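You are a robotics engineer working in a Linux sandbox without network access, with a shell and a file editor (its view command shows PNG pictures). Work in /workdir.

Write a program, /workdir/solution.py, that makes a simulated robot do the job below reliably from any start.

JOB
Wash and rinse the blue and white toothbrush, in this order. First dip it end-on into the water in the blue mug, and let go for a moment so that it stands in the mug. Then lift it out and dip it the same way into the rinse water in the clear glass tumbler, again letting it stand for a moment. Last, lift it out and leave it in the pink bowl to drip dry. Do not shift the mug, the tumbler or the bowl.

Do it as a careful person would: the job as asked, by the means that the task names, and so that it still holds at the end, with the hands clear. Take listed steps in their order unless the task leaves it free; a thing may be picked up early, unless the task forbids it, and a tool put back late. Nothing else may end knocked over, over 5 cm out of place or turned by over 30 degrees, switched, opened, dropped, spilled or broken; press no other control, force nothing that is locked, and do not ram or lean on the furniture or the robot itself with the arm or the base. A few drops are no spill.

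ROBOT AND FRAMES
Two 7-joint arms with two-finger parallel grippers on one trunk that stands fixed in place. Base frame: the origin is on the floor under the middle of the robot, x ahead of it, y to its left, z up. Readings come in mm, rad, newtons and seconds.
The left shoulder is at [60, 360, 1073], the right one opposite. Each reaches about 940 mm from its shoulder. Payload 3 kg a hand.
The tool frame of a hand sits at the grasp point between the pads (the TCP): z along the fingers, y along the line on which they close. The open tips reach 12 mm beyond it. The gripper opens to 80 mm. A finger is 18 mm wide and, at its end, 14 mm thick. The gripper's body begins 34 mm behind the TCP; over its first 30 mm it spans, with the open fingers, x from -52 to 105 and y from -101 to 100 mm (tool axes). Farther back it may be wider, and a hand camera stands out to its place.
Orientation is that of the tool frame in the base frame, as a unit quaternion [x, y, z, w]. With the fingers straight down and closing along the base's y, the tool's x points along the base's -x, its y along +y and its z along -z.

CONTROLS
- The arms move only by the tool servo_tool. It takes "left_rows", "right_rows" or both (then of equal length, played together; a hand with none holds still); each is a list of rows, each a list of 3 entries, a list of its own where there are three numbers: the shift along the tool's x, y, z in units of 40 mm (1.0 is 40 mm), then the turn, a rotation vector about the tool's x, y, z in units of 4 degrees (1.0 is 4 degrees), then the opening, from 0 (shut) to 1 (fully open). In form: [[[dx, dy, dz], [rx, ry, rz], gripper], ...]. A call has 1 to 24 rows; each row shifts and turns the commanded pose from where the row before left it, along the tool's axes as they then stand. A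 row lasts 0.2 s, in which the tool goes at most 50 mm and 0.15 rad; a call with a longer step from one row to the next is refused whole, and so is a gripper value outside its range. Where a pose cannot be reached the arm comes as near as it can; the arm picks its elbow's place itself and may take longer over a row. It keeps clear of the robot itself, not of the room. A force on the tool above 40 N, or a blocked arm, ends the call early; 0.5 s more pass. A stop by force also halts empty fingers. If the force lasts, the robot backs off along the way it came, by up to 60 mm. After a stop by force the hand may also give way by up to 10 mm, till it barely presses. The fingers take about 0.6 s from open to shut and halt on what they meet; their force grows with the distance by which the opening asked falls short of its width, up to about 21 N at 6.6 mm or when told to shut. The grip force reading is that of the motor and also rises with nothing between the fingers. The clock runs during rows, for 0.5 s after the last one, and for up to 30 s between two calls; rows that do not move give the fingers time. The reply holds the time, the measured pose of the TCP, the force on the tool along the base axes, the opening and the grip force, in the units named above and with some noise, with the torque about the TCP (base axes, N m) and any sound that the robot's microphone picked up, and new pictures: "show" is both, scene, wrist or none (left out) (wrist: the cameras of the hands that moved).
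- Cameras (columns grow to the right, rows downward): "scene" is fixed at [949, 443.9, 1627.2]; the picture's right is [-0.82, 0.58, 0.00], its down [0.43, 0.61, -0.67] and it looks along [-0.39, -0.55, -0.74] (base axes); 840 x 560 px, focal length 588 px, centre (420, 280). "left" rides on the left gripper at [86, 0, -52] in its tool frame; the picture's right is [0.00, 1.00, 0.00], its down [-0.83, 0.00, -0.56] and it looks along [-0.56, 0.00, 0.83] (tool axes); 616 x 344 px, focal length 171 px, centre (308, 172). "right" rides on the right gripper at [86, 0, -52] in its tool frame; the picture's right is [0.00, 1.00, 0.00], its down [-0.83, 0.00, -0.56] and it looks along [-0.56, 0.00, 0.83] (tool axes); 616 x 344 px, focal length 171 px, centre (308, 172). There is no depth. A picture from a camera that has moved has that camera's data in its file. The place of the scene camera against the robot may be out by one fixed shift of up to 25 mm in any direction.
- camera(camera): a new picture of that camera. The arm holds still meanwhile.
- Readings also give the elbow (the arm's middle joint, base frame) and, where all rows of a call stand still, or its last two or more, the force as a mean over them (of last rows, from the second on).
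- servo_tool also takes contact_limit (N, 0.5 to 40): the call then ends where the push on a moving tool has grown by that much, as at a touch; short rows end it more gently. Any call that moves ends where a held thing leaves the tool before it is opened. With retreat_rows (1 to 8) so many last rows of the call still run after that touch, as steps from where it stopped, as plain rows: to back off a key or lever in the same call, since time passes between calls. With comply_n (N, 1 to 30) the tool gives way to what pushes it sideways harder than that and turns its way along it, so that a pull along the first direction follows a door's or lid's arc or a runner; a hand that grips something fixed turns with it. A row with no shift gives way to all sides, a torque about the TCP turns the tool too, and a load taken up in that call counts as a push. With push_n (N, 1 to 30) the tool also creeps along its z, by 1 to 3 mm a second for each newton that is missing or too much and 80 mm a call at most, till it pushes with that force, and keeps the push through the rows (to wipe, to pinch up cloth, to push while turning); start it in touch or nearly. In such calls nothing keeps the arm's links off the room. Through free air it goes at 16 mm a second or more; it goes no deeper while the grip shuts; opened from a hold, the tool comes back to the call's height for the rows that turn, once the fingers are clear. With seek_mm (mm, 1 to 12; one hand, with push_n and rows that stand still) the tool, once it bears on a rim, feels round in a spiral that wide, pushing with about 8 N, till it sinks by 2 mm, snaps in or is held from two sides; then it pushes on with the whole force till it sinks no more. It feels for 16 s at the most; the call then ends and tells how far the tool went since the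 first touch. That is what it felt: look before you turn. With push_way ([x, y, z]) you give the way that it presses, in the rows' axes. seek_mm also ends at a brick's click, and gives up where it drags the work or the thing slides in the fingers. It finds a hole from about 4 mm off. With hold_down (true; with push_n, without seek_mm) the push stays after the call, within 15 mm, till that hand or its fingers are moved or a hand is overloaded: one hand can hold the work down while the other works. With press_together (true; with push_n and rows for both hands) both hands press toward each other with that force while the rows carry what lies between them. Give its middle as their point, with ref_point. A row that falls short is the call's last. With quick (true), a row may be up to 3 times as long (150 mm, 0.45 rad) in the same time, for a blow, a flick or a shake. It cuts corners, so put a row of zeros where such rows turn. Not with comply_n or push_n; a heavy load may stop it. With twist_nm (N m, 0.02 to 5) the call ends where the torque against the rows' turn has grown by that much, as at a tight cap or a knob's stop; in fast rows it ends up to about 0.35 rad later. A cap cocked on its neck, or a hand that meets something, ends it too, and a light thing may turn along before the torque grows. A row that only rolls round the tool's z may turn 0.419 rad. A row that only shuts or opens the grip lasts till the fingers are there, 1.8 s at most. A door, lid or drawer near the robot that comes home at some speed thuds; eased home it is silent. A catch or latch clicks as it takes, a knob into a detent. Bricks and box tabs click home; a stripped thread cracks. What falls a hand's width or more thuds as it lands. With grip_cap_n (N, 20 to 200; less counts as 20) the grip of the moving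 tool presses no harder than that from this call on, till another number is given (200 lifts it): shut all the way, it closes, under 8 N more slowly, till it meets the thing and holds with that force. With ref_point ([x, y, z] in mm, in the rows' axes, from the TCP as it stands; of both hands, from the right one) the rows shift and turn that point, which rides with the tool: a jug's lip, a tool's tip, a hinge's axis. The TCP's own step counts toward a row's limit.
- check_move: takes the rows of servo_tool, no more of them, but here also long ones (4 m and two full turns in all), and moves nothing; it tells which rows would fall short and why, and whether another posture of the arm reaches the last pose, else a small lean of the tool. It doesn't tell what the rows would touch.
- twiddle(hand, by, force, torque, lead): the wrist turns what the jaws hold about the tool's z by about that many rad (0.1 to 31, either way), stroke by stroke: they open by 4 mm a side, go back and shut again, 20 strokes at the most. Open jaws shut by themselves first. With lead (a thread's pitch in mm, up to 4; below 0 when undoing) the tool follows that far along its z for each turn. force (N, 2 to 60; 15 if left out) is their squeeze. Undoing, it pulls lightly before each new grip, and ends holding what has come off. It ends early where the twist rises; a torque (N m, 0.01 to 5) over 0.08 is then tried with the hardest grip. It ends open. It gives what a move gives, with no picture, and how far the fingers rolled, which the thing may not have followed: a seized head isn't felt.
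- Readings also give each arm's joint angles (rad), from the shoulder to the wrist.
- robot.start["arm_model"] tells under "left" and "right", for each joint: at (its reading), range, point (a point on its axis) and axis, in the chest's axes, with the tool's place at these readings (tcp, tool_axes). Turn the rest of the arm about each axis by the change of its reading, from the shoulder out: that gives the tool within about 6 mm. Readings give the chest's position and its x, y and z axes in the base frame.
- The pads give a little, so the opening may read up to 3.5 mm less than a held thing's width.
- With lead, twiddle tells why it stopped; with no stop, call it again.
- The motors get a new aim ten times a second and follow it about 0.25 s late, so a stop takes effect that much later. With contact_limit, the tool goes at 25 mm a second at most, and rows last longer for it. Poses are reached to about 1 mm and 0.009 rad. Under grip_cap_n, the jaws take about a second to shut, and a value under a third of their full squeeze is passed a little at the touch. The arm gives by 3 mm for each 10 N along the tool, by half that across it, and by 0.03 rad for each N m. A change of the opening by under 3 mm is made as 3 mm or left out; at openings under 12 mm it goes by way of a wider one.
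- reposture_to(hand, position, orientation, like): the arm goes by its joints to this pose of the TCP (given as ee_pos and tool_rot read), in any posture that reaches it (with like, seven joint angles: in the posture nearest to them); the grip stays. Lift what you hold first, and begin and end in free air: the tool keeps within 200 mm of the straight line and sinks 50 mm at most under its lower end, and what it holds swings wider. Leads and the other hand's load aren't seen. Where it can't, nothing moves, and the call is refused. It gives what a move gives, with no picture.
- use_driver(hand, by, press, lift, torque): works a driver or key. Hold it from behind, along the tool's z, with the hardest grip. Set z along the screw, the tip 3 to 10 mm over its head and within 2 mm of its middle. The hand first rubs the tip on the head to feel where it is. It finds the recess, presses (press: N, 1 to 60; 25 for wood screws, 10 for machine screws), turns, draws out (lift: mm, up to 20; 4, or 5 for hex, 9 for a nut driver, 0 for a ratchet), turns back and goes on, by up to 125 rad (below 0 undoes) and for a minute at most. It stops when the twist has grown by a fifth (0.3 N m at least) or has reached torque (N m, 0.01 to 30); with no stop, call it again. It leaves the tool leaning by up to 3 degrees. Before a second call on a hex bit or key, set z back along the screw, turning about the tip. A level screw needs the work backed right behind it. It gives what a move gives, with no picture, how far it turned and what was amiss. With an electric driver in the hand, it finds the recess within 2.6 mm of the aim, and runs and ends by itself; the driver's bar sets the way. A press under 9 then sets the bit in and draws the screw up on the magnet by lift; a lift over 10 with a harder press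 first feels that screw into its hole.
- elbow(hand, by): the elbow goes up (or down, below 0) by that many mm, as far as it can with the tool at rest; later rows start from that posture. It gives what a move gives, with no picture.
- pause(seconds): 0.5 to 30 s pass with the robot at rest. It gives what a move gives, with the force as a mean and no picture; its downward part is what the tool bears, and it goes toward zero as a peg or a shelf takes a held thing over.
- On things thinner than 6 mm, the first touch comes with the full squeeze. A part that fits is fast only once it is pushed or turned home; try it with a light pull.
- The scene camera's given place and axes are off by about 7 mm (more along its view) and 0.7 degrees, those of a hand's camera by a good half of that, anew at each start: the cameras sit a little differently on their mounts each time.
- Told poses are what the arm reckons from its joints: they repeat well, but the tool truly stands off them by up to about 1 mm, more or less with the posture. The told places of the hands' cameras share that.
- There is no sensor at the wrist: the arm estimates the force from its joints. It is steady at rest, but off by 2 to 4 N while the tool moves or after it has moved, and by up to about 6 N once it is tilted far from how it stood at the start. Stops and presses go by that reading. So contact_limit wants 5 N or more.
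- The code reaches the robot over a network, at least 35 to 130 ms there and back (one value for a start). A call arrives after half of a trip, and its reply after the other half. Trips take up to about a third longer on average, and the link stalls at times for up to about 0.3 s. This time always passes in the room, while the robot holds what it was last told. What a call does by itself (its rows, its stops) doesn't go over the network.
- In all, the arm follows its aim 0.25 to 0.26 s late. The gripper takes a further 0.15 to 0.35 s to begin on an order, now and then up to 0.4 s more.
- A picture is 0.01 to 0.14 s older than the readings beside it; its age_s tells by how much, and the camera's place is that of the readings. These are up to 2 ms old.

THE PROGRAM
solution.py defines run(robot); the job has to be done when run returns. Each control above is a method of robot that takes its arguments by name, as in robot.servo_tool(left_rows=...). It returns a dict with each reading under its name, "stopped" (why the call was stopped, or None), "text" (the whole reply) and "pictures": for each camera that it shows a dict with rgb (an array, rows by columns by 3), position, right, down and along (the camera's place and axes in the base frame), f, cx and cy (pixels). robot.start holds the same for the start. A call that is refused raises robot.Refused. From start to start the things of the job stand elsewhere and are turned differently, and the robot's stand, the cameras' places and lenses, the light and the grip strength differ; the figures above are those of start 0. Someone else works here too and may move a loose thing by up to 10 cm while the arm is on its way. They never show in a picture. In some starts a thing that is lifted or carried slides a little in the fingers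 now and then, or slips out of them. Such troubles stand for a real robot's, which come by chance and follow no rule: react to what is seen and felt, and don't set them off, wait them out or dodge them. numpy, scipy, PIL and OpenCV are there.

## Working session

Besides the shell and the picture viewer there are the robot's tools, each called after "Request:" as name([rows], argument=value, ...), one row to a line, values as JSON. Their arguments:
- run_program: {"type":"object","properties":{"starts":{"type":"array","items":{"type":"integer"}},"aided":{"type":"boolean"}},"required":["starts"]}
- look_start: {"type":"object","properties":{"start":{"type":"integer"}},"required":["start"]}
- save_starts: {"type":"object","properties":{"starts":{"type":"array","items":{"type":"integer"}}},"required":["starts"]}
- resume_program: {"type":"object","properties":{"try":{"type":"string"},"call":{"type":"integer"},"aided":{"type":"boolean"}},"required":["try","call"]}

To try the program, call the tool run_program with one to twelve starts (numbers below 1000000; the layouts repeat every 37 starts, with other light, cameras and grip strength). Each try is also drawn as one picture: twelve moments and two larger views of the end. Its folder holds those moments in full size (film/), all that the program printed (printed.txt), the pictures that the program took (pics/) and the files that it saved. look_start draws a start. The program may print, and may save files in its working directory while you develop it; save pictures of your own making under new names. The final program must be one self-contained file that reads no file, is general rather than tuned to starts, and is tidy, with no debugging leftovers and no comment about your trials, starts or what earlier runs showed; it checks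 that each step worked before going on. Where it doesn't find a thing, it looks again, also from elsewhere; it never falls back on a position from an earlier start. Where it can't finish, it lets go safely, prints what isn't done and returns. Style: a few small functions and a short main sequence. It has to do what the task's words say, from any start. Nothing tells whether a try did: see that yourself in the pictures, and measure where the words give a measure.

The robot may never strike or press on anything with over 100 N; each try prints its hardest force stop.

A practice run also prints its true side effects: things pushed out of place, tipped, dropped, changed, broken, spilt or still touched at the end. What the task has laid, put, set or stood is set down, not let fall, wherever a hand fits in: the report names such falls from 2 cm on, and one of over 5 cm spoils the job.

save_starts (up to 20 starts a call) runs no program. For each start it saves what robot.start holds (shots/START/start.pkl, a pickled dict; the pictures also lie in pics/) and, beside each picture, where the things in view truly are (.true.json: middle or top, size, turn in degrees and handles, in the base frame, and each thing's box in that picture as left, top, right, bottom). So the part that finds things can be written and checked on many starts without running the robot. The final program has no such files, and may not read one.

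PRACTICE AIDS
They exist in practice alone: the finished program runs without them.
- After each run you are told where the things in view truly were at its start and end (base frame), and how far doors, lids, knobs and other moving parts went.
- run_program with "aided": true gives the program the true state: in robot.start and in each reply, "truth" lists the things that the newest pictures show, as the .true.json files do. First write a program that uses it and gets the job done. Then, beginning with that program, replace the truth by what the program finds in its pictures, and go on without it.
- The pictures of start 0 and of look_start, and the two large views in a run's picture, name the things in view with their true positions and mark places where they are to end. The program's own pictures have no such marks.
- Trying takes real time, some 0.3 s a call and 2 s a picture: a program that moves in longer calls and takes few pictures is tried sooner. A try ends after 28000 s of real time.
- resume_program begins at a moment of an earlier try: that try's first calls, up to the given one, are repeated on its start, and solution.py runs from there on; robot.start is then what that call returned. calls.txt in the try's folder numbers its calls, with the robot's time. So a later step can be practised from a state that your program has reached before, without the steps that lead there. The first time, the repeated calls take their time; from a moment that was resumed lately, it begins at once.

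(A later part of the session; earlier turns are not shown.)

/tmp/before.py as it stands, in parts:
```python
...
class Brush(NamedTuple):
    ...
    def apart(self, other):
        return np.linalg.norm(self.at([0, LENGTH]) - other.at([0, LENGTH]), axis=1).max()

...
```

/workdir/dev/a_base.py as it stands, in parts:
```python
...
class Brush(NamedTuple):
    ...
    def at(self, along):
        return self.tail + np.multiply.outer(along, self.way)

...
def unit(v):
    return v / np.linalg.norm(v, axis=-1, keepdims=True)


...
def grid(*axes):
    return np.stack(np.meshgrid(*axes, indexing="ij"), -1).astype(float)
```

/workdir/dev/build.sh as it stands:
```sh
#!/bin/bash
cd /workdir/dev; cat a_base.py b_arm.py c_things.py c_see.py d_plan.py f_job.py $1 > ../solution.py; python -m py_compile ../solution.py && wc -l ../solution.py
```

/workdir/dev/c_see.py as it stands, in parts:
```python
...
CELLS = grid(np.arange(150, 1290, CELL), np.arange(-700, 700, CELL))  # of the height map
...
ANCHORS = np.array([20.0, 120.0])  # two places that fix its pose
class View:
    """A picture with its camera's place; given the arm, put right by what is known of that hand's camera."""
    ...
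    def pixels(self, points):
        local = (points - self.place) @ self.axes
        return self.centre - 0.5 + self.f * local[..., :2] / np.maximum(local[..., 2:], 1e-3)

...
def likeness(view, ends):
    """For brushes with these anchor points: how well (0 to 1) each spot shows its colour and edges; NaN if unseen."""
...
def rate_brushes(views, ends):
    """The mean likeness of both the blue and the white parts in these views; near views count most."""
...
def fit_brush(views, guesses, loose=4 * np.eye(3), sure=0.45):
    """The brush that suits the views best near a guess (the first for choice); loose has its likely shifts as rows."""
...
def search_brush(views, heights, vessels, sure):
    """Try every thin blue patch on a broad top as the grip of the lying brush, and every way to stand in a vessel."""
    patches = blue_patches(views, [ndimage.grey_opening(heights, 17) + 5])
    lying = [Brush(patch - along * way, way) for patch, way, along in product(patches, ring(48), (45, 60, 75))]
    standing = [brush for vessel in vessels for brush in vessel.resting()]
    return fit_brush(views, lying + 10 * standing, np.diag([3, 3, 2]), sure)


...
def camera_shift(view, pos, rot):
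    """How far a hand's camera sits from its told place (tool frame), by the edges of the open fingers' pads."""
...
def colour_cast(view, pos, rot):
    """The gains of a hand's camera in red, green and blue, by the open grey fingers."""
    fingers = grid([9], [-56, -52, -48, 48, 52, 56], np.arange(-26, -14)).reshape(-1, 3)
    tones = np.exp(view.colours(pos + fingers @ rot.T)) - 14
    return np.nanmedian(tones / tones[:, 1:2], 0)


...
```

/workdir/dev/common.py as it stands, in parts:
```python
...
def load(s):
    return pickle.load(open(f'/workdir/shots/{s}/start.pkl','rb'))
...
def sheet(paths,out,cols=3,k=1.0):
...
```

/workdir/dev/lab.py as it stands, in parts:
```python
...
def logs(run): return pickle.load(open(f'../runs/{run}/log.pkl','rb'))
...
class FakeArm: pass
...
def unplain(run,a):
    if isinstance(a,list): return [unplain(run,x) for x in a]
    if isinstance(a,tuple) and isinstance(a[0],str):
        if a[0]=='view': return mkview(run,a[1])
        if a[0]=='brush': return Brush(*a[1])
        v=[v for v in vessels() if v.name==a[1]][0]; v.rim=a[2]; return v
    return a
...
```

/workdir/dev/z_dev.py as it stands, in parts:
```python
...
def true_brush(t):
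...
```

```bash
cd /workdir/dev; cp ../solution.py final_v1.py; ./build.sh z_dev.py
```

```text
1068 ../solution.py
```

Request:
run_program(starts=[1026], aided=true)

```text
start 1026: the program ran to its end; ended at 250 s after 99 calls; force stops 0; side effects: none; picture: runs/021_start1026/film.png
truly, at the start (base frame, mm): toothbrush middle [618.0, 2.0, 758.0], turned -106.0 degrees; mug middle [726.0, 17.0, 797.0], turned -175.0 degrees; tumbler middle [864.0, 183.0, 796.0], turned 48.0 degrees; pink bowl middle [835.0, -180.0, 899.0], turned 90.0 degrees; spray bottle trigger middle [857.0, 400.0, 975.0], turned to -0.0 degrees (shut 0.0, open 20.0)
truly, at the end (base frame, mm): toothbrush middle [797.0, -186.0, 922.0], turned 0.0 degrees; mug middle [726.0, 17.0, 797.0], turned -175.0 degrees; tumbler middle [864.0, 183.0, 796.0], turned 48.0 degrees; pink bowl middle [835.0, -180.0, 899.0], turned 90.0 degrees
truly, parts that move: spray bottle trigger turns from 0 (shut) to 20 (open) degrees: -0 at the start, -0 to -0 on the way, -0 at the end; dial scale pan slides from -2 (shut) to 20 (open) mm: -0 at the start, -0 to -0 on the way, -0 at the end
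The brush stands in the mug.
The brush stands in the tumbler.
The brush stands in the pink bowl.
surv pick hand put pick put pick put with
```

```bash
cd /workdir/dev; head -60 ../runs/021_start1026/trace.txt | cut -c1-220; python - <<'E'
import glob,common
P=sorted(p for p in glob.glob('../runs/020_start1026/pics/*.png'))
P=[p for p in P if p.split('/')[-1][:3] in ('020','023','025','031','034','036','039','044','046','049','051','057','078','080','083')and 'right' in p]
common.sheet(P,'z.jpg',3)
E
cat ../runs/020_start1026/pics/020_right.json
```

```text
0 start 0.0 None ([558.0, 240.0, 1222.0], 80.1) ([513.0, -233.0, 1178.0], 80.1) ([628.0, 39.0, 754.0], -106.0, 0, [750.0, 767.0])
== /survey
== /survey/withdraw
1 servo_tool 4.7 None ([300.0, 289.0, 1259.0], 80.1) ([300.0, -140.0, 1260.0], 80.1) ([628.0, 39.0, 754.0], -106.0, 0, [750.0, 767.0])
2 servo_tool 6.4 None ([299.0, 215.0, 1261.0], 80.1) ([300.0, -215.0, 1261.0], 80.1) ([628.0, 39.0, 754.0], -106.0, 0, [750.0, 767.0])
3 servo_tool 8.1 None ([300.0, 140.0, 1259.0], 80.1) ([300.0, -290.0, 1260.0], 80.1) ([628.0, 39.0, 754.0], -106.0, 0, [750.0, 767.0])
4 servo_tool 10.3 None ([440.0, 140.0, 1200.0], 80.1) ([440.0, -292.0, 1200.0], 80.1) ([628.0, 39.0, 754.0], -106.0, 0, [750.0, 767.0])
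5 servo_tool 12.2 None ([440.0, 215.0, 1200.0], 80.1) ([440.0, -214.0, 1200.0], 80.1) ([628.0, 39.0, 754.0], -106.0, 0, [750.0, 767.0])
6 servo_tool 13.9 None ([440.0, 290.0, 1201.0], 80.1) ([440.0, -140.0, 1200.0], 80.1) ([628.0, 39.0, 754.0], -106.0, 0, [750.0, 767.0])
7 servo_tool 16.1 None ([590.0, 290.0, 1149.0], 80.1) ([590.0, -140.0, 1150.0], 80.1) ([628.0, 39.0, 754.0], -106.0, 0, [750.0, 767.0])
8 servo_tool 17.8 None ([590.0, 215.0, 1150.0], 80.1) ([590.0, -215.0, 1150.0], 80.1) ([628.0, 39.0, 754.0], -106.0, 0, [750.0, 767.0])
9 servo_tool 19.6 None ([590.0, 140.0, 1150.0], 80.1) ([589.0, -290.0, 1150.0], 80.1) ([628.0, 39.0, 754.0], -106.0, 0, [750.0, 767.0])
10 servo_tool 21.6 None ([740.0, 139.0, 1141.0], 80.1) ([740.0, -290.0, 1140.0], 80.1) ([628.0, 39.0, 754.0], -106.0, 0, [750.0, 767.0])
11 servo_tool 23.4 None ([740.0, 215.0, 1140.0], 80.1) ([741.0, -214.0, 1139.0], 80.1) ([628.0, 39.0, 754.0], -106.0, 0, [750.0, 767.0])
12 servo_tool 25.1 None ([740.0, 291.0, 1140.0], 80.1) ([740.0, -140.0, 1141.0], 80.1) ([628.0, 39.0, 754.0], -106.0, 0, [750.0, 767.0])
    find_vessel mug [743.  18. 845.] err [-1.5 -1.1 -0.4]
    find_vessel tumbler [864. 182. 842.] err [-0.2 -0.5 -0.4]
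    find_vessel pink bowl [ 833. -181.  936.] err [-2.4 -0.6 -1.4]
    search_brush /survey 24 score 0.82 [643.  91. 754.] [-0.28 -0.96  0.  ] err [-1. -3. -0.] [-1. -3.  0.] [-2. -2.  0.]
== /pick
13 servo_tool 58.9 None ([740.0, 290.0, 1140.0], 80.1) ([401.0, -402.0, 1260.0], 40.0) ([628.0, 39.0, 754.0], -106.0, 0, [750.0, 767.0])
== /pick/grasp
== /pick/grasp/hover ('left', 0.12, array([608., -29., 765.]), array([112.,  -0.,  57.]), array([-0.93,  0.  , -0.37]))
14 servo_tool 64.0 None ([607.0, -30.0, 865.0], 40.0) ([401.0, -401.0, 1260.0], 40.0) ([628.0, 39.0, 754.0], -106.0, 0, [750.0, 767.0])
15 camera None None ([628.0, 39.0, 754.0], -106.0, 0, [750.0, 767.0])
16 servo_tool 65.9 None ([564.0, -16.0, 865.0], 40.0) ([401.0, -401.0, 1260.0], 40.0) ([628.0, 39.0, 754.0], -106.0, 0, [750.0, 767.0])
17 camera None None ([628.0, 39.0, 754.0], -106.0, 0, [750.0, 767.0])
    fit_brush /pick/grasp 2 score 0.97 [646.  94. 756.] [-0.29 -0.96 -0.03] err [2. 0. 2.] [ 1.  1. -1.] [-1.  1. -3.]
18 servo_tool 70.4 None ([609.0, -26.0, 825.0], 40.0) ([401.0, -401.0, 1260.0], 40.0) ([628.0, 39.0, 754.0], -106.0, 0, [750.0, 767.0])
19 camera None None ([628.0, 39.0, 754.0], -106.0, 0, [750.0, 767.0])
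    fit_brush /pick/grasp 3 score 0.97 [645.  94. 755.] [-0.27 -0.96  0.  ] err [1. 0. 1.] [1. 0. 1.] [1. 0. 1.]
20 servo_tool 74.3 None ([611.0, -27.0, 772.0], 40.0) ([401.0, -401.0, 1260.0], 40.0) ([628.0, 39.0, 754.0], -106.0, 0, [750.0, 767.0])
21 camera None None ([628.0, 39.0, 754.0], -106.0, 0, [750.0, 767.0])
    fit_brush /pick/grasp 4 score 0.97 [645.  94. 754.] [-0.28 -0.96  0.  ] err [ 2. -0.  0.] [ 1. -0.  0.] [1. 0. 0.]
22 servo_tool 78.3 stopped in row 10 (left hand): the force on the tool changed by as much as was asked; the commanded pose now lies on the row's line, as far along as the tool got ([611.0, -26.0, 765.0], 40.0) ([401.0, 
23 servo_tool 79.7 None ([611.0, -26.0, 766.0], 40.0) ([401.0, -401.0, 1260.0], 40.0) ([628.0, 39.0, 754.0], -106.0, 0, [750.0, 767.0])
24 servo_tool 81.5 None ([611.0, -26.0, 766.0], 7.9) ([401.0, -401.0, 1260.0], 40.0) ([629.0, 39.0, 754.0], -105.0, 3, [750.0, 767.0])
25 servo_tool 84.8 None ([611.0, -26.0, 906.0], 7.9) ([401.0, -401.0, 1260.0], 40.0) ([629.0, 39.0, 895.0], -105.0, 3, [890.0, 908.0])
== /hand_over
== /hand_over/hover ('left', 0.7, array([ 693.,  115., 1034.]), array([112.,  -0.,  57.]), array([-0.93,  0.  , -0.37]))
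26 servo_tool 92.0 None ([704.0, 184.0, 1002.0], 7.7) ([401.0, -401.0, 1260.0], 40.0) ([640.0, 151.0, 1001.0], 21.0, 35, [978.0, 1023.0])
27 servo_tool 94.4 None ([697.0, 184.0, 1048.0], 7.7) ([401.0, -401.0, 1260.0], 40.0) ([664.0, 138.0, 1091.0], 46.0, 57, [992.0, 1141.0])
28 servo_tool 96.5 None ([693.0, 114.0, 1034.0], 7.3) ([401.0, -401.0, 1260.0], 40.0) ([658.0, 65.0, 1079.0], 47.0, 56, [981.0, 1129.0])
== /hand_over/grasp
== /hand_over/grasp/hover ('right', 0.83, array([ 643.,   55., 1099.]), array([  2.,   0., -24.]), array([0., 0., 1.]))
29 servo_tool 102.1 None ([693.0, 114.0, 1034.0], 7.3) ([594.0, -97.0, 1195.0], 40.0) ([658.0, 65.0, 1079.0], 47.0, 56, [982.0, 1129.0])
30 servo_tool 104.5 None ([693.0, 114.0, 1034.0], 7.3) ([602.0, 16.0, 1156.0], 40.0) ([658.0, 65.0, 1079.0], 47.0, 56, [981.0, 1129.0])
31 camera None None ([658.0, 65.0, 1079.0], 47.0, 56, [981.0, 1129.0])
32 servo_tool 106.5 None ([693.0, 114.0, 1034.0], 7.3) ([595.0, 54.0, 1178.0], 40.0) ([658.0, 65.0, 1079.0], 47.0, 56, [981.0, 1129.0])
33 camera None None ([658.0, 65.0, 1079.0], 47.0, 56, [981.0, 1129.0])
    fit_brush /hand_over/grasp 2 score 0.85 [ 629.   39. 1118.] [ 0.5   0.51 -0.7 ] err [-1.  3. -1.] [-1.  2. -1.] [ 0.  1. -2.]
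34 servo_tool 110.4 None ([693.0, 114.0, 1034.0], 7.3) ([615.0, 28.0, 1133.0], 40.0) ([658.0, 65.0, 1079.0], 47.0, 56, [981.0, 1129.0])
35 camera None None ([658.0, 65.0, 1079.0], 47.0, 56, [981.0, 1129.0])
    fit_brush /hand_over/grasp 3 score 0.85 [ 629.   38. 1118.] [ 0.5   0.52 -0.69] err [-1.  3. -1.] [-1.  2. -1.] [-0.  2. -1.]
36 servo_tool 114.3 None ([693.0, 114.0, 1034.0], 7.3) ([636.0, 48.0, 1104.0], 40.0) ([658.0, 65.0, 1079.0], 47.0, 56, [981.0, 1129.0])
37 camera None None ([658.0, 65.0, 1079.0], 47.0, 56, [981.0, 1129.0])
    fit_brush /hand_over/grasp 4 score 0.85 [ 629.   38. 1119.] [ 0.49  0.52 -0.7 ] err [-1.  2. -0.] [-1.  2. -0.] [-1.  2. -0.]
38 servo_tool 117.4 None ([693.0, 114.0, 1034.0], 7.3) ([639.0, 51.0, 1100.0], 40.0) ([658.0, 65.0, 1079.0], 47.0, 56, [981.0, 1129.0])
39 servo_tool 119.2 None ([693.0, 114.0, 1034.0], 7.3) ([639.0, 51.0, 1100.0], 9.7) ([658.0, 67.0, 1080.0], 46.0, 57, [981.0, 1130.0])
40 servo_tool 120.9 None ([693.0, 114.0, 1034.0], 40.3) ([639.0, 51.0, 1100.0], 9.7) ([658.0, 67.0, 1080.0], 45.0, 57, [981.0, 1130.0])
{"position": [577.5, -132.8, 914.5], "right": [-0.9623, 0.2718, -0.0028], "down": [0.2233, 0.7964, 0.5619], "along": [0.155, 0.5401, -0.8272], "f": 171.0, "cx": 308.0, "cy": 172.0, "age_s": 0.044}
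```

View /workdir/dev/z.jpg

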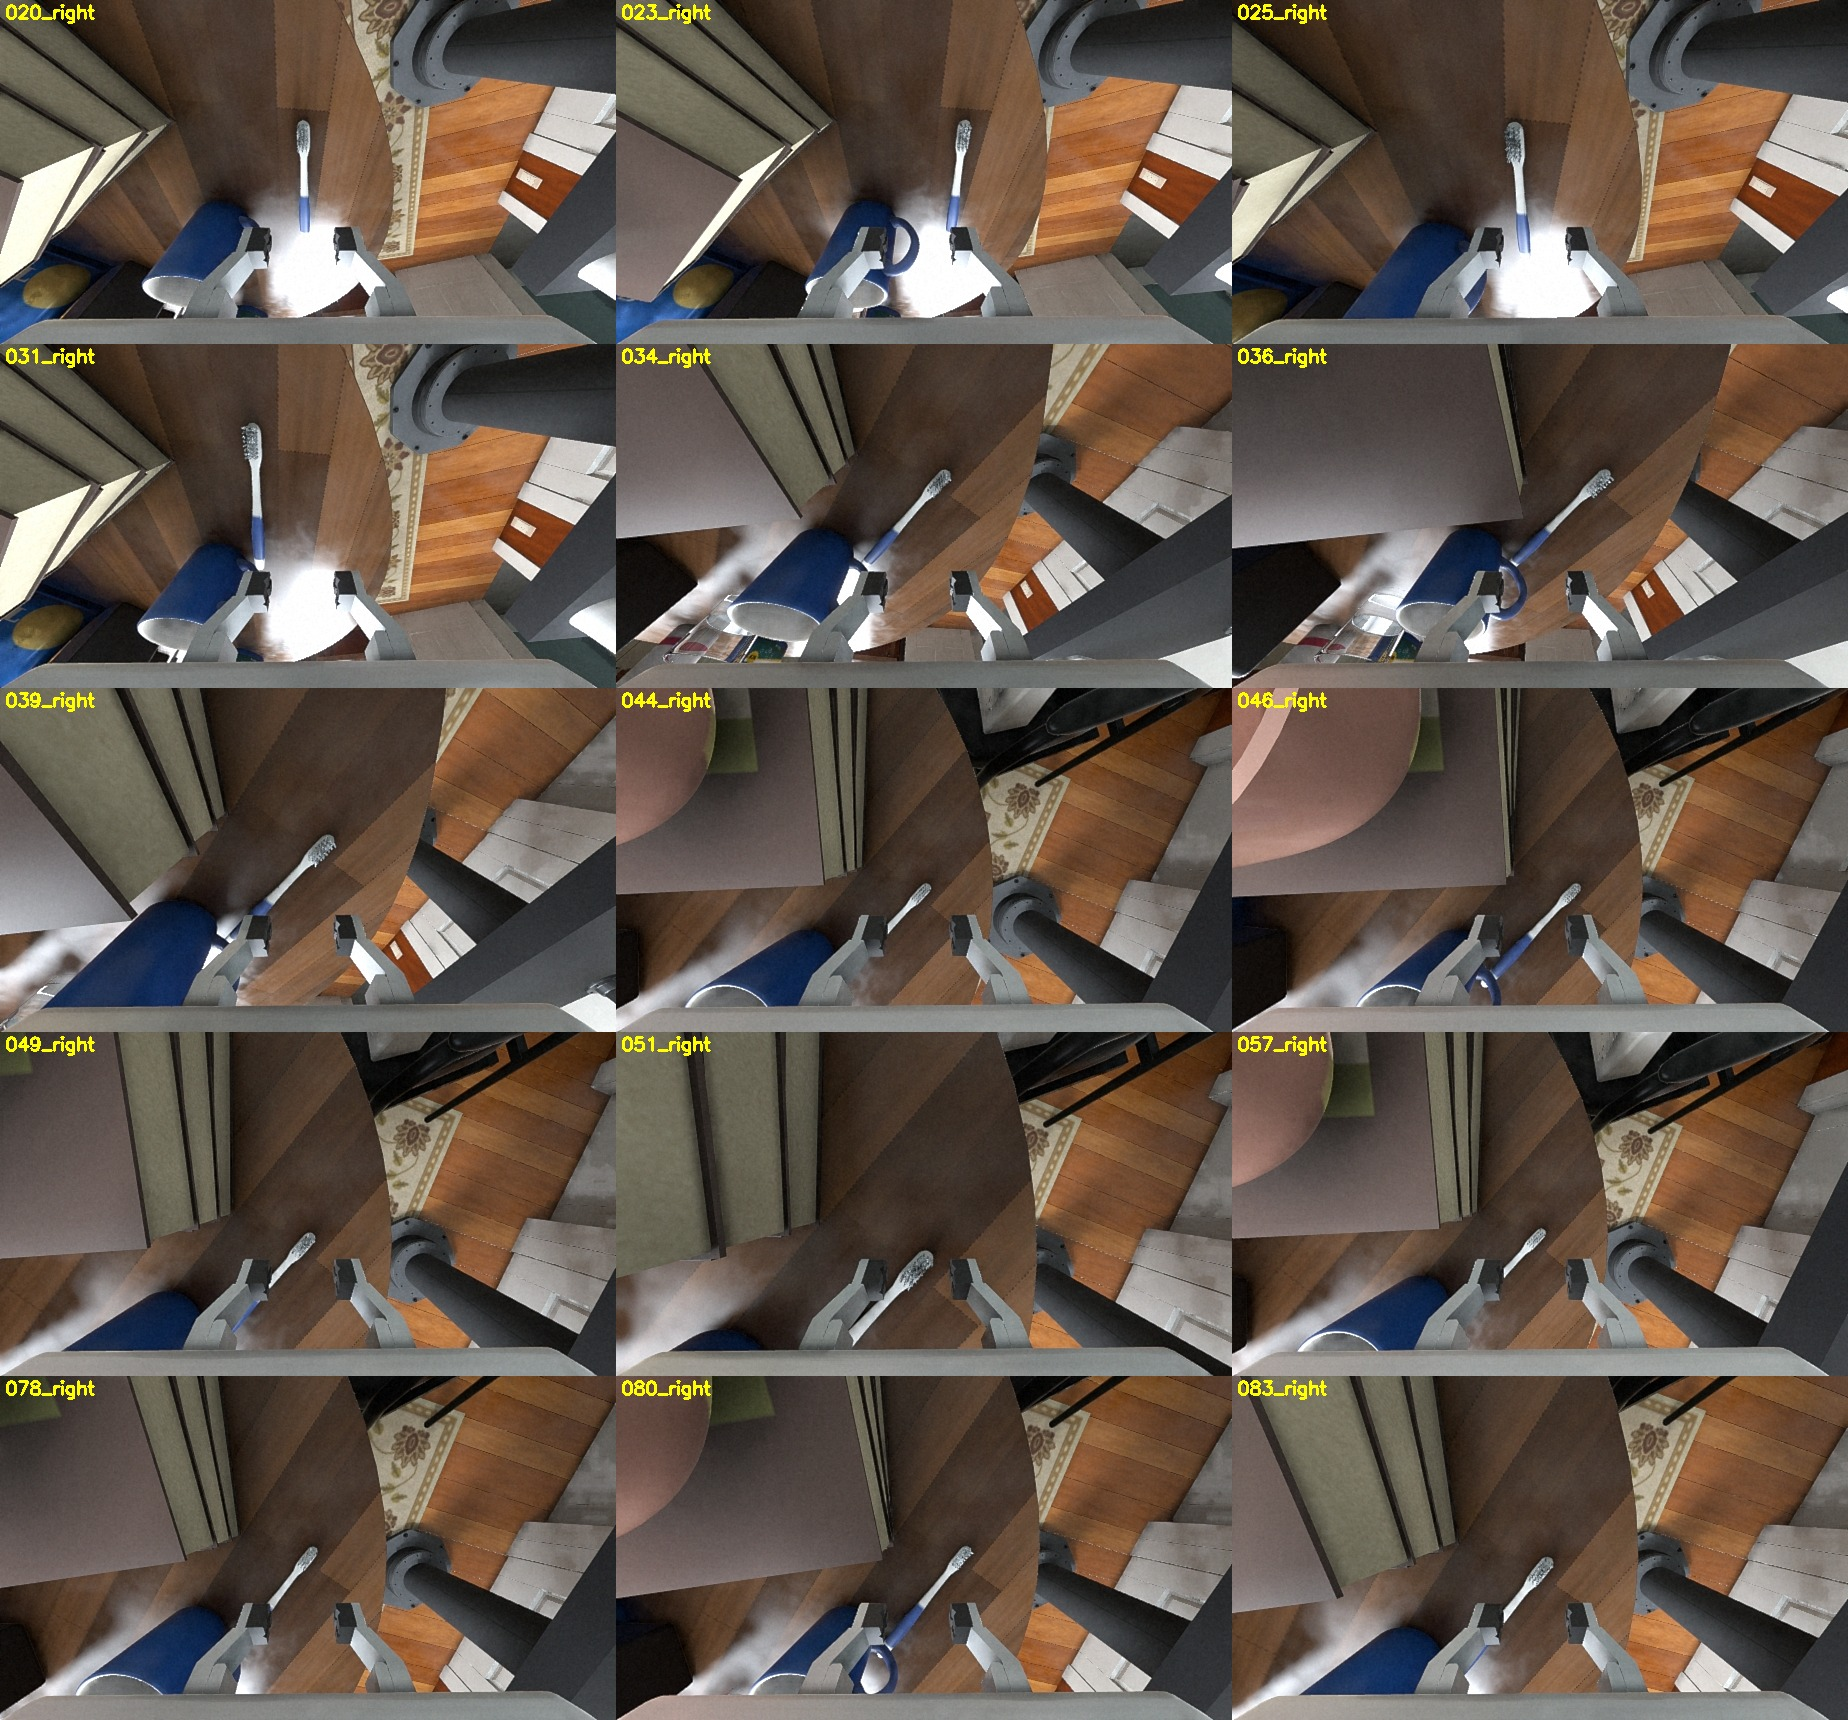

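```bash
cd /workdir/dev; cat t_fit.py t_chk.py; ls -d ../runs/*/log.pkl | cut -d/ -f3 | cut -c1-3 | uniq -c; cat > t_mask.py <<'E'
from lab import *
FINGER = [grid([-9, 9], [0], [12,-6]), grid([-9,9],[10],[12]), grid([-10,10],[12,30],[-30])]
def polys(v):
    a=v.meta['arm']; out=[]
    for side in (1,-1):
        for piece in PIECES:
            P=(piece+[0,a['width']/2,0])*[1,side,1]
            out.append(cv2.convexHull(v.pixels(a['pos']+P@a['rot'].T).astype('f4')))
    return out
PIECES=[np.array([[x,y,z] for x in (-9,9) for y,z in ((0,12),(9,12),(0,-7),(9,-34),(26,-34))],float)]
if __name__=='__main__':
    ims=[]
    for run in ('021_start1026',sys.argv[1]):
        got={}
        for e in logs(run):
            if e['fn']=='fit_brush':
                for v in unplain(run,e['args'][0]):
                    got.setdefault((v.meta['arm']['name'],round(v.meta['arm']['width']/10)),v)
        for k,v in got.items():
            im=cv2.resize(v.rgb,None,fx=2,fy=2,interpolation=cv2.INTER_CUBIC)
            for p in polys(v): cv2.polylines(im,[(2*p+.5).round().astype('i4')],True,(255,0,0),1)
            ims.append(im[360:,316:916].copy())
    common.sheet(ims,'z.jpg',3)
E
OMP_NUM_THREADS=1 python t_mask.py $(ls -d ../runs/01[4-7]*/log.pkl | cut -d/ -f3 | head -1)
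```

```text
from lab import *
import warnings; warnings.simplefilter('ignore')
rng=np.random.default_rng(1); rows={}; ims=[]
for run in sys.argv[1:]:
    for e in logs(run):
        if e['fn'] not in('fit_brush','standing_brush'): continue
        V=unplain(run,e['args'][0]); t=true_brush(e['T']['toothbrush']); t0=time.time(); a=V[-1].meta['arm']; R=a['rot']
        if any(true_brush(v.meta['T']['toothbrush']).apart(t)>4 for v in V[:-1]) and 'put' not in e['stage']: continue
        if 'inspect' in e['stage']:
            if a['width']<2 or a['held'][1][2]<.7: continue
            h=Brush(*a['held']); along=-h.tail@h.way; ways=rotmat(np.radians(np.arange(-56,57,7))[:,None]*Y)@h.way; loose=(R*[2.5,1,2.5]).T
            G=[Brush(a['pos']+R@(h.at(along)-(along+s)*w),R@w) for w in ways for s in range(-24,25,6)]
        elif 'grasp' in e['stage']:
            loose=e['args'][2]; d=rng.normal(size=(2,3))@loose*.7; g=t.at(ANCHORS)+d; w=unit(g[1]-g[0]); G=[Brush(g[0]-20*w,w)]
        elif 'put' in e['stage']:
            v=min(vessels(),key=lambda v:np.linalg.norm(true_rim(e['T'],v.name)-t.at(150))); v.rim=true_rim(e['T'],v.name); loose=5*np.eye(3); G=v.resting()
        else: continue
        b=fit_brush(V,G,loose,0); sc=fit_brush.score; dt=time.time()-t0
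        side=unit(np.cross(t.way,V[-1].place-t.tail))*rng.choice([-1,1])*(45 if len(G)==1 else 130); f=fit_brush(V,[Brush(g.tail+side,g.way) for g in G],loose,0); fs=fit_brush.score*(f.apart(b)>15)
        err=np.r_[(b.at(22)-t.at(22))@R,(b.at(190)-t.at(190))@R]
        key=e['stage']+str(len(V))+('L' if t.way[2]>-.2 and t.tail[2]<770 else '')+('E' if 'inspect' in e['stage'] and abs(t.way@R[:,2])>.9 else '')
        rows.setdefault(key,[]).append(np.r_[err,sc,fs,dt])
        if sc<.5 or np.linalg.norm(err[:3])>(7 if len(V)>1 else 13) or np.linalg.norm(err[3:])>30:
            v=V[-1]; im=v.rgb.copy()
            for bb,c in ((t,(0,255,0)),(b,(255,0,0))):
                for p in v.pixels(bb.at(np.array([0,24,95,190]))): cv2.circle(im,tuple(np.clip(p,-999,999).round().astype(int).tolist()),2,c,-1)
            im=np.ascontiguousarray(im[:,158:458]); cv2.putText(im,f"{run[-3:]} {e['n']} {key[-12:]} {sc:.2f}",(2,14),0,.5,(255,255,0),2); cv2.putText(im,str(err.round().astype(int)),(2,335),0,.5,(255,255,0),2); ims.append(im)
np.set_printoptions(precision=2,suppress=True,linewidth=200)
for k,r in sorted(rows.items()):
    r=np.array(r); print(k.ljust(20),len(r),'mean',r[:,:6].mean(0).round(1),'max',abs(r[:,:6]).max(0).round(),'sc %.2f %.2f'%(r[:,6].min(),r[:,6].mean()),'false %.2f %.2f'%(r[:,7].max(),r[:,7].mean()))
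if ims: common.sheet(ims[:24],'z.jpg',6)
print(len(ims))
from lab import *
for run in sys.argv[1:]:
    for e in logs(run):
        if e['fn']!='check_vessel': continue
        a=unplain(run,e['args']); V,v=a[:2]; t=true_rim(e['T'],v.name); v.rim=t
        O=[o for o in vessels() if o.name!=v.name]
        for o in O: o.rim=true_rim(e['T'],o.name)
        P,S=rate_rims(V,v,t,130,v.radius/35); d=np.linalg.norm(P-t,axis=1)
        for o in O: S[np.linalg.norm((P-o.rim)[:,:2],axis=1)<o.radius+v.radius-10]=0
        i=(S*(d<15)).argmax()
        print(run[-3:],v.name[:3],(P[i]-t)[:2].round(1),'%.2f other %.2f'%(S[i],S[d>25].max()),end=' | ')
    print()
     12 005
      4 007
      8 008
     10 010
     10 011
      8 016
     10 017
      1 021
```

View /workdir/dev/z.jpg

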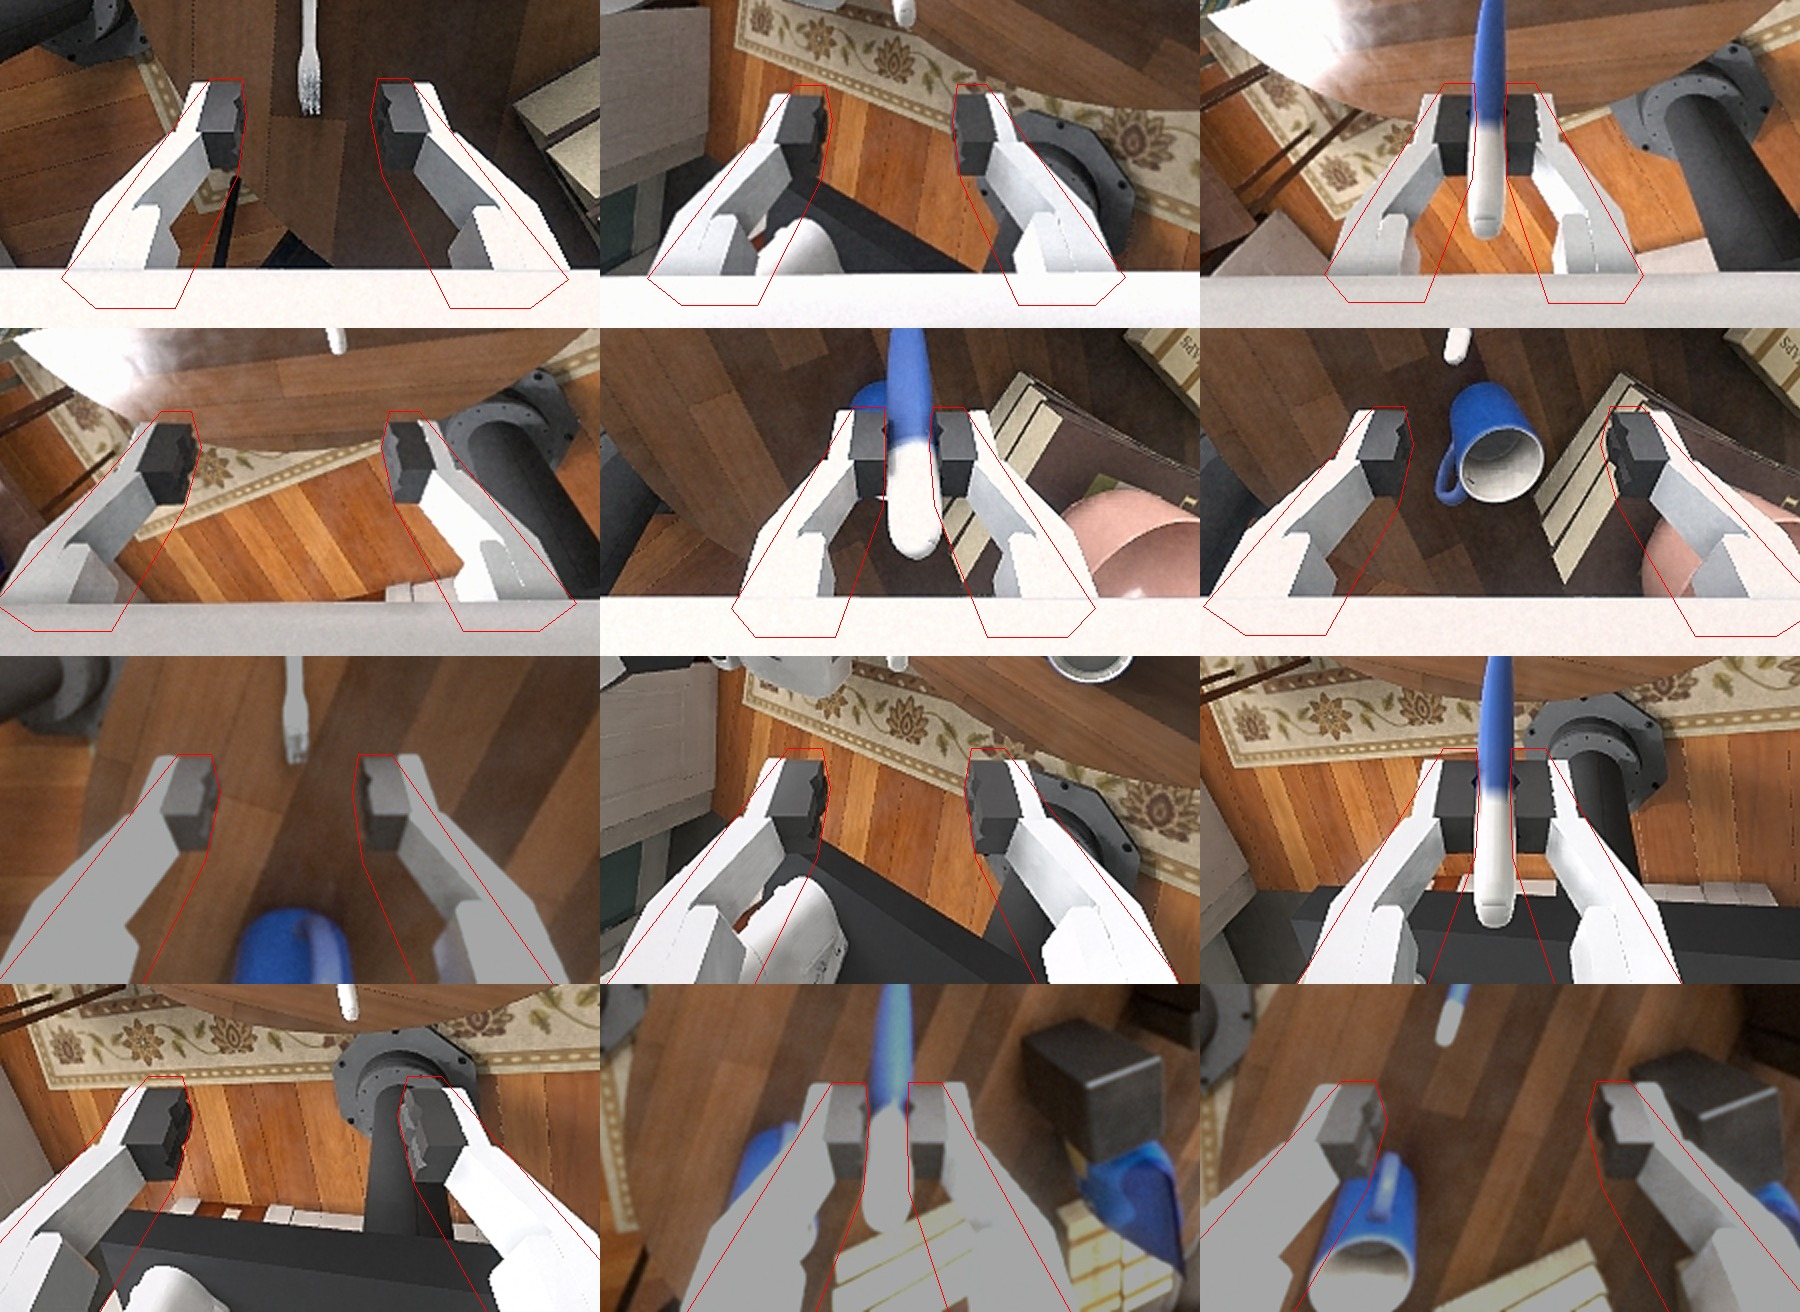

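```bash
cd /workdir/dev; cat > t_moved.py <<'E'
from lab import *
import copy, warnings; warnings.simplefilter('ignore')
FINGER = np.array([[x, y, z] for x in (-9, 9) for y, z in ((0, 12), (14, 12), (0, -7), (14, -34), (30, -34))])
def masked(v):
    a=v.meta['arm']; w=copy.copy(v); w.logs=v.logs.copy()
    if not a['held']:
        for side in (1,-1):
            P=a['pos']+((FINGER+Y*a['width']/2)*[1,side,1])@a['rot'].T
            cv2.fillConvexPoly(w.logs,cv2.convexHull(w.pixels(P).round().astype('i4')),(np.nan,)*3)
    return w
def new(v,b):
    s=likeness(v,b.at(ANCHORS)[None]); return np.nanmean(s), np.isfinite(s).sum()
def old(v,b): return rate_brushes([v],b.at(ANCHORS)[None])[0]
if __name__=='__main__':
    rng=np.random.default_rng(0); out=[]
    for run in sys.argv[1:]:
        for e in logs(run):
            if e['fn']!='fit_brush' or 'toothbrush' not in e['T']: continue
            V=unplain(run,e['args'][0]); G=unplain(run,e['args'][1]); t=true_brush(e['T']['toothbrush'])
            if V[-1].meta['arm']['held']: continue
            if any('toothbrush' in v.meta['T'] and true_brush(v.meta['T']['toothbrush']).apart(t)>4 for v in V[:-1]): continue
            M=[masked(v) for v in V]; r=dict(run=run,n=e['n'],stage=e['stage'],k=len(V),lying=abs(t.way[2])<.2)
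            for key,W in(('o',V),('m',M)):
                b=fit_brush(W,G,sure=0); r[key]=(rate_brushes(W,b.at(ANCHORS)[None])[0],np.linalg.norm(b.at(22)-t.at(22)),np.linalg.norm(b.at(190)-t.at(190)))
                r[key+'chk']=old(W[-1],b) if key=='o' else new(W[-1],b)
            F=[]
            for _ in range(12):
                d=unit(rng.normal(size=3)*[1,1,0])*rng.uniform(30,100); f=Brush(b.tail+d,b.way); F.append((old(V[-1],f),*new(M[-1],f),np.linalg.norm(np.cross(d,b.way))))
            r['false']=np.array(F); out.append(r)
    pickle.dump(out,open(f'/tmp/moved_{sys.argv[1]}.pkl','wb'))
E
nproc; free -g | head -2; rm -f /tmp/moved_*; ls -d ../runs/0{16,17,21}*/log.pkl | cut -d/ -f3 | OMP_NUM_THREADS=1 timeout 570 xargs -n1 -P$(nproc) python t_moved.py; ls /tmp/moved_* | wc -l
```

```text
2
               total        used        free      shared  buff/cache   available
Mem:               3           0           3           0           0           3
19
```

```bash
cd /workdir/dev; cat > /tmp/s.py <<'E'
import pickle,glob,numpy as np
np.set_printoptions(precision=2,suppress=True,linewidth=200)
R=[r for f in glob.glob('/tmp/moved_*.pkl') for r in pickle.load(open(f,'rb'))]
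G={}
for r in R: G.setdefault((r['stage'],r['k'],bool(r['lying'])),[]).append(r)
for k,v in sorted(G.items()):
    o=np.array([r['o'] for r in v]); m=np.array([r['m'] for r in v]); oc=np.array([r['ochk'] for r in v]); mc=np.array([r['mchk'] for r in v])
    print(k,len(v),'old sc min %.2f err'%o[:,0].min(),o[:,1:].mean(0),o[:,1:].max(0),'| new sc min %.2f err'%m[:,0].min(),m[:,1:].mean(0),m[:,1:].max(0),'chk',np.sort(oc)[:2],np.sort(mc[:,0])[:2],mc[:,1].min())
F=np.vstack([r['false'] for r in R if 'grasp' in r['stage'] and r['lying']])
for lo,hi in((0,5),(5,10),(10,20),(20,100)):
    f=F[(F[:,3]>=lo)&(F[:,3]<hi)]; print(lo,hi,len(f),'old pass',(f[:,0]>=.3).mean().round(2),'new pass',[(t,round(float((~(f[:,1]<t)).mean()),2)) for t in(.25,.3,.35,.4,.45)])
E
python /tmp/s.py
```

```text
('/hand_over/grasp', 2, False) 20 old sc min 0.53 err [2.34 4.27] [3.52 9.01] | new sc min 0.53 err [2.38 4.35] [4.14 8.84] chk [0.5 0.5] [0.5  0.51] 38.0
('/hand_over/grasp', 2, True) 1 old sc min 0.62 err [0.46 4.21] [0.46 4.21] | new sc min 0.62 err [2.45 7.98] [2.45 7.98] chk [0.61] [0.61] 38.0
('/hand_over/grasp', 3, False) 20 old sc min 0.57 err [2.89 4.24] [4.75 8.55] | new sc min 0.57 err [3.03 4.49] [4.82 8.57] chk [0.62 0.62] [0.62 0.62] 38.0
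('/hand_over/grasp', 3, True) 1 old sc min 0.63 err [2.32 6.97] [2.32 6.97] | new sc min 0.63 err [2.04 7.21] [2.04 7.21] chk [0.65] [0.65] 38.0
('/hand_over/grasp', 4, False) 20 old sc min 0.62 err [2.88 4.51] [6.52 8.97] | new sc min 0.62 err [2.87 4.45] [6.38 9.06] chk [0.69 0.71] [0.7  0.72] 38.0
('/hand_over/grasp', 4, True) 1 old sc min 0.68 err [2.94 9.55] [2.94 9.55] | new sc min 0.68 err [2.76 9.35] [2.76 9.35] chk [0.76] [0.76] 38.0
('/pick/grasp', 2, False) 42 old sc min 0.07 err [14.03 14.98] [435.54 433.26] | new sc min 0.08 err [13.94 14.96] [434.42 432.39] chk [0.06 0.71] [0.11 0.71] 38.0
('/pick/grasp', 2, True) 31 old sc min 0.77 err [2.28 3.36] [4.68 8.73] | new sc min 0.77 err [2.32 3.25] [5.62 7.39] chk [0.81 0.82] [0.88 0.9 ] 24.0
('/pick/grasp', 3, False) 41 old sc min 0.74 err [3.98 5.06] [8.36 8.43] | new sc min 0.74 err [3.99 5.  ] [8.39 8.9 ] chk [0.76 0.79] [0.76 0.79] 38.0
('/pick/grasp', 3, True) 28 old sc min 0.75 err [2.61 4.27] [ 9.22 13.08] | new sc min 0.76 err [2.52 3.59] [ 9.65 12.54] chk [0.7  0.71] [0.71 0.72] 31.0
('/pick/grasp', 4, False) 41 old sc min 0.75 err [3.66 5.1 ] [8.07 8.77] | new sc min 0.75 err [3.74 5.13] [8.46 8.91] chk [0.77 0.79] [0.77 0.79] 38.0
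('/pick/grasp', 4, True) 28 old sc min 0.67 err [2.53 3.27] [10.03 13.82] | new sc min 0.67 err [2.52 3.28] [10.1  13.98] chk [0.42 0.53] [0.48 0.56] 22.0
('/put', 2, False) 56 old sc min 0.77 err [3.79 4.98] [ 7.62 11.45] | new sc min 0.77 err [3.86 4.99] [ 8.2  11.47] chk [0.78 0.79] [0.79 0.79] 33.0
0 5 44 old pass 0.2 new pass [(0.25, 0.27), (0.3, 0.25), (0.35, 0.16), (0.4, 0.07), (0.45, 0.05)]
5 10 59 old pass 0.0 new pass [(0.25, 0.1), (0.3, 0.02), (0.35, 0.0), (0.4, 0.0), (0.45, 0.0)]
10 20 152 old pass 0.01 new pass [(0.25, 0.05), (0.3, 0.04), (0.35, 0.02), (0.4, 0.02), (0.45, 0.01)]
20 100 825 old pass 0.0 new pass [(0.25, 0.03), (0.3, 0.02), (0.35, 0.01), (0.4, 0.01), (0.45, 0.0)]
```

```bash
cd /workdir/dev; cat > t_1026.py <<'E'
from t_moved import *
run='020_start1026'; loc=np.array([[0,1,0],[-.829,0,-.559],[-.559,0,.829]]).T
def pose(p):
    rot=Rotation.from_matrix(np.column_stack([p['right'],p['down'],p['along']])@np.linalg.inv(loc)).as_matrix(); return p['position']-rot@[86,0,-52],rot
p0=common.pic(f'../runs/{run}/pics/000_right.png'); pos,rot=pose(p0); sh=camera_shift(View(p0),pos,rot); cs=colour_cast(View(p0),pos-rot@sh,rot); print(sh,cs)
def mk(n):
    p=common.pic(f'../runs/{run}/pics/{n:03d}_right.png'); a=FakeArm(); a.pos,a.rot=pose(p); a.camera_shift=sh; a.cast=cs
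    v=View(p,a); v.meta=dict(arm=dict(pos=a.pos,rot=a.rot,width=40,held=None)); return v
b=search_brush([mk(31),mk(34)],np.full(CELLS.shape[:2],750.),[],0.3); print(b)
for ns in((20,23,25),(34,36,39),(44,46,49,51),(78,80,83)):
    V=[mk(n) for n in ns]; M=[masked(v) for v in V]
    g=b if ns[0]>20 else search_brush(V[:2],np.full(CELLS.shape[:2],750.),[],0.3)
    for k in range(2,len(V)+1):
        o=fit_brush(V[:k],[g],sure=0); m=fit_brush(M[:k],[g],sure=0)
        print(ns[:k],'old',o.tail.round(),o.at(190).round(),rate_brushes(V[:k],o.at(ANCHORS)[None]).round(2),round(old(V[k-1],o),2),'new',m.tail.round(),m.at(190).round(),rate_brushes(M[:k],m.at(ANCHORS)[None]).round(2),np.round(new(M[k-1],m),2))
for n in (57,):
    for v in (mk(n),masked(mk(n))): print(n,old(v,b))
E
OMP_NUM_THREADS=1 python t_1026.py
```

```text
[ 7.9   3.55 -4.9 ] [0.9540252 1.        1.0104511]
Brush(tail=array([691.4903736 ,  39.80358841, 756.7567724 ]), way=array([-0.35497115, -0.93485433,  0.00654675]))
(20, 23) old [638.  90. 752.] [592. -94. 761.] [0.76] 0.8 new [639.  91. 752.] [592. -93. 759.] [0.78] [ 0.91 25.  ]
(20, 23, 25) old [638.  91. 751.] [593. -94. 761.] [0.51] 0.0 new [639.  91. 751.] [592. -92. 760.] [0.49] [ 0.13 38.  ]
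(34, 36) old [686.  41. 747.] [ 631. -140.  769.] [0.88] 0.9 new [690.  41. 755.] [ 627. -138.  760.] [0.83] [ 0.81 38.  ]
(34, 36, 39) old [686.  40. 747.] [ 630. -140.  768.] [0.76] 0.53 new [689.  42. 754.] [ 627. -138.  760.] [0.84] [ 0.98 15.  ]
(44, 46) old [692.  41. 757.] [ 625. -137.  757.] [0.6] 0.86 new [689.  42. 758.] [ 626. -137.  757.] [0.88] [ 0.95 32.  ]
(44, 46, 49) old [690.  42. 757.] [ 623. -136.  756.] [0.51] 0.32 new [689.  43. 758.] [ 626. -136.  756.] [0.82] [0.99 7.  ]
(44, 46, 49, 51) old [689.  43. 757.] [ 623. -135.  755.] [0.51] 0.0 new [690.  42. 758.] [ 625. -137.  757.] [0.75] [0.96 6.  ]
(78, 80) old [693.  40. 759.] [ 624. -137.  756.] [0.62] 0.86 new [693.  41. 759.] [ 624. -136.  756.] [0.89] [ 0.96 32.  ]
(78, 80, 83) old [692.  41. 758.] [ 625. -137.  757.] [0.48] 0.17 new [691.  41. 755.] [ 625. -137.  759.] [0.84] [0.99 9.  ]
57 0.10023692372889852
57 0.0
```

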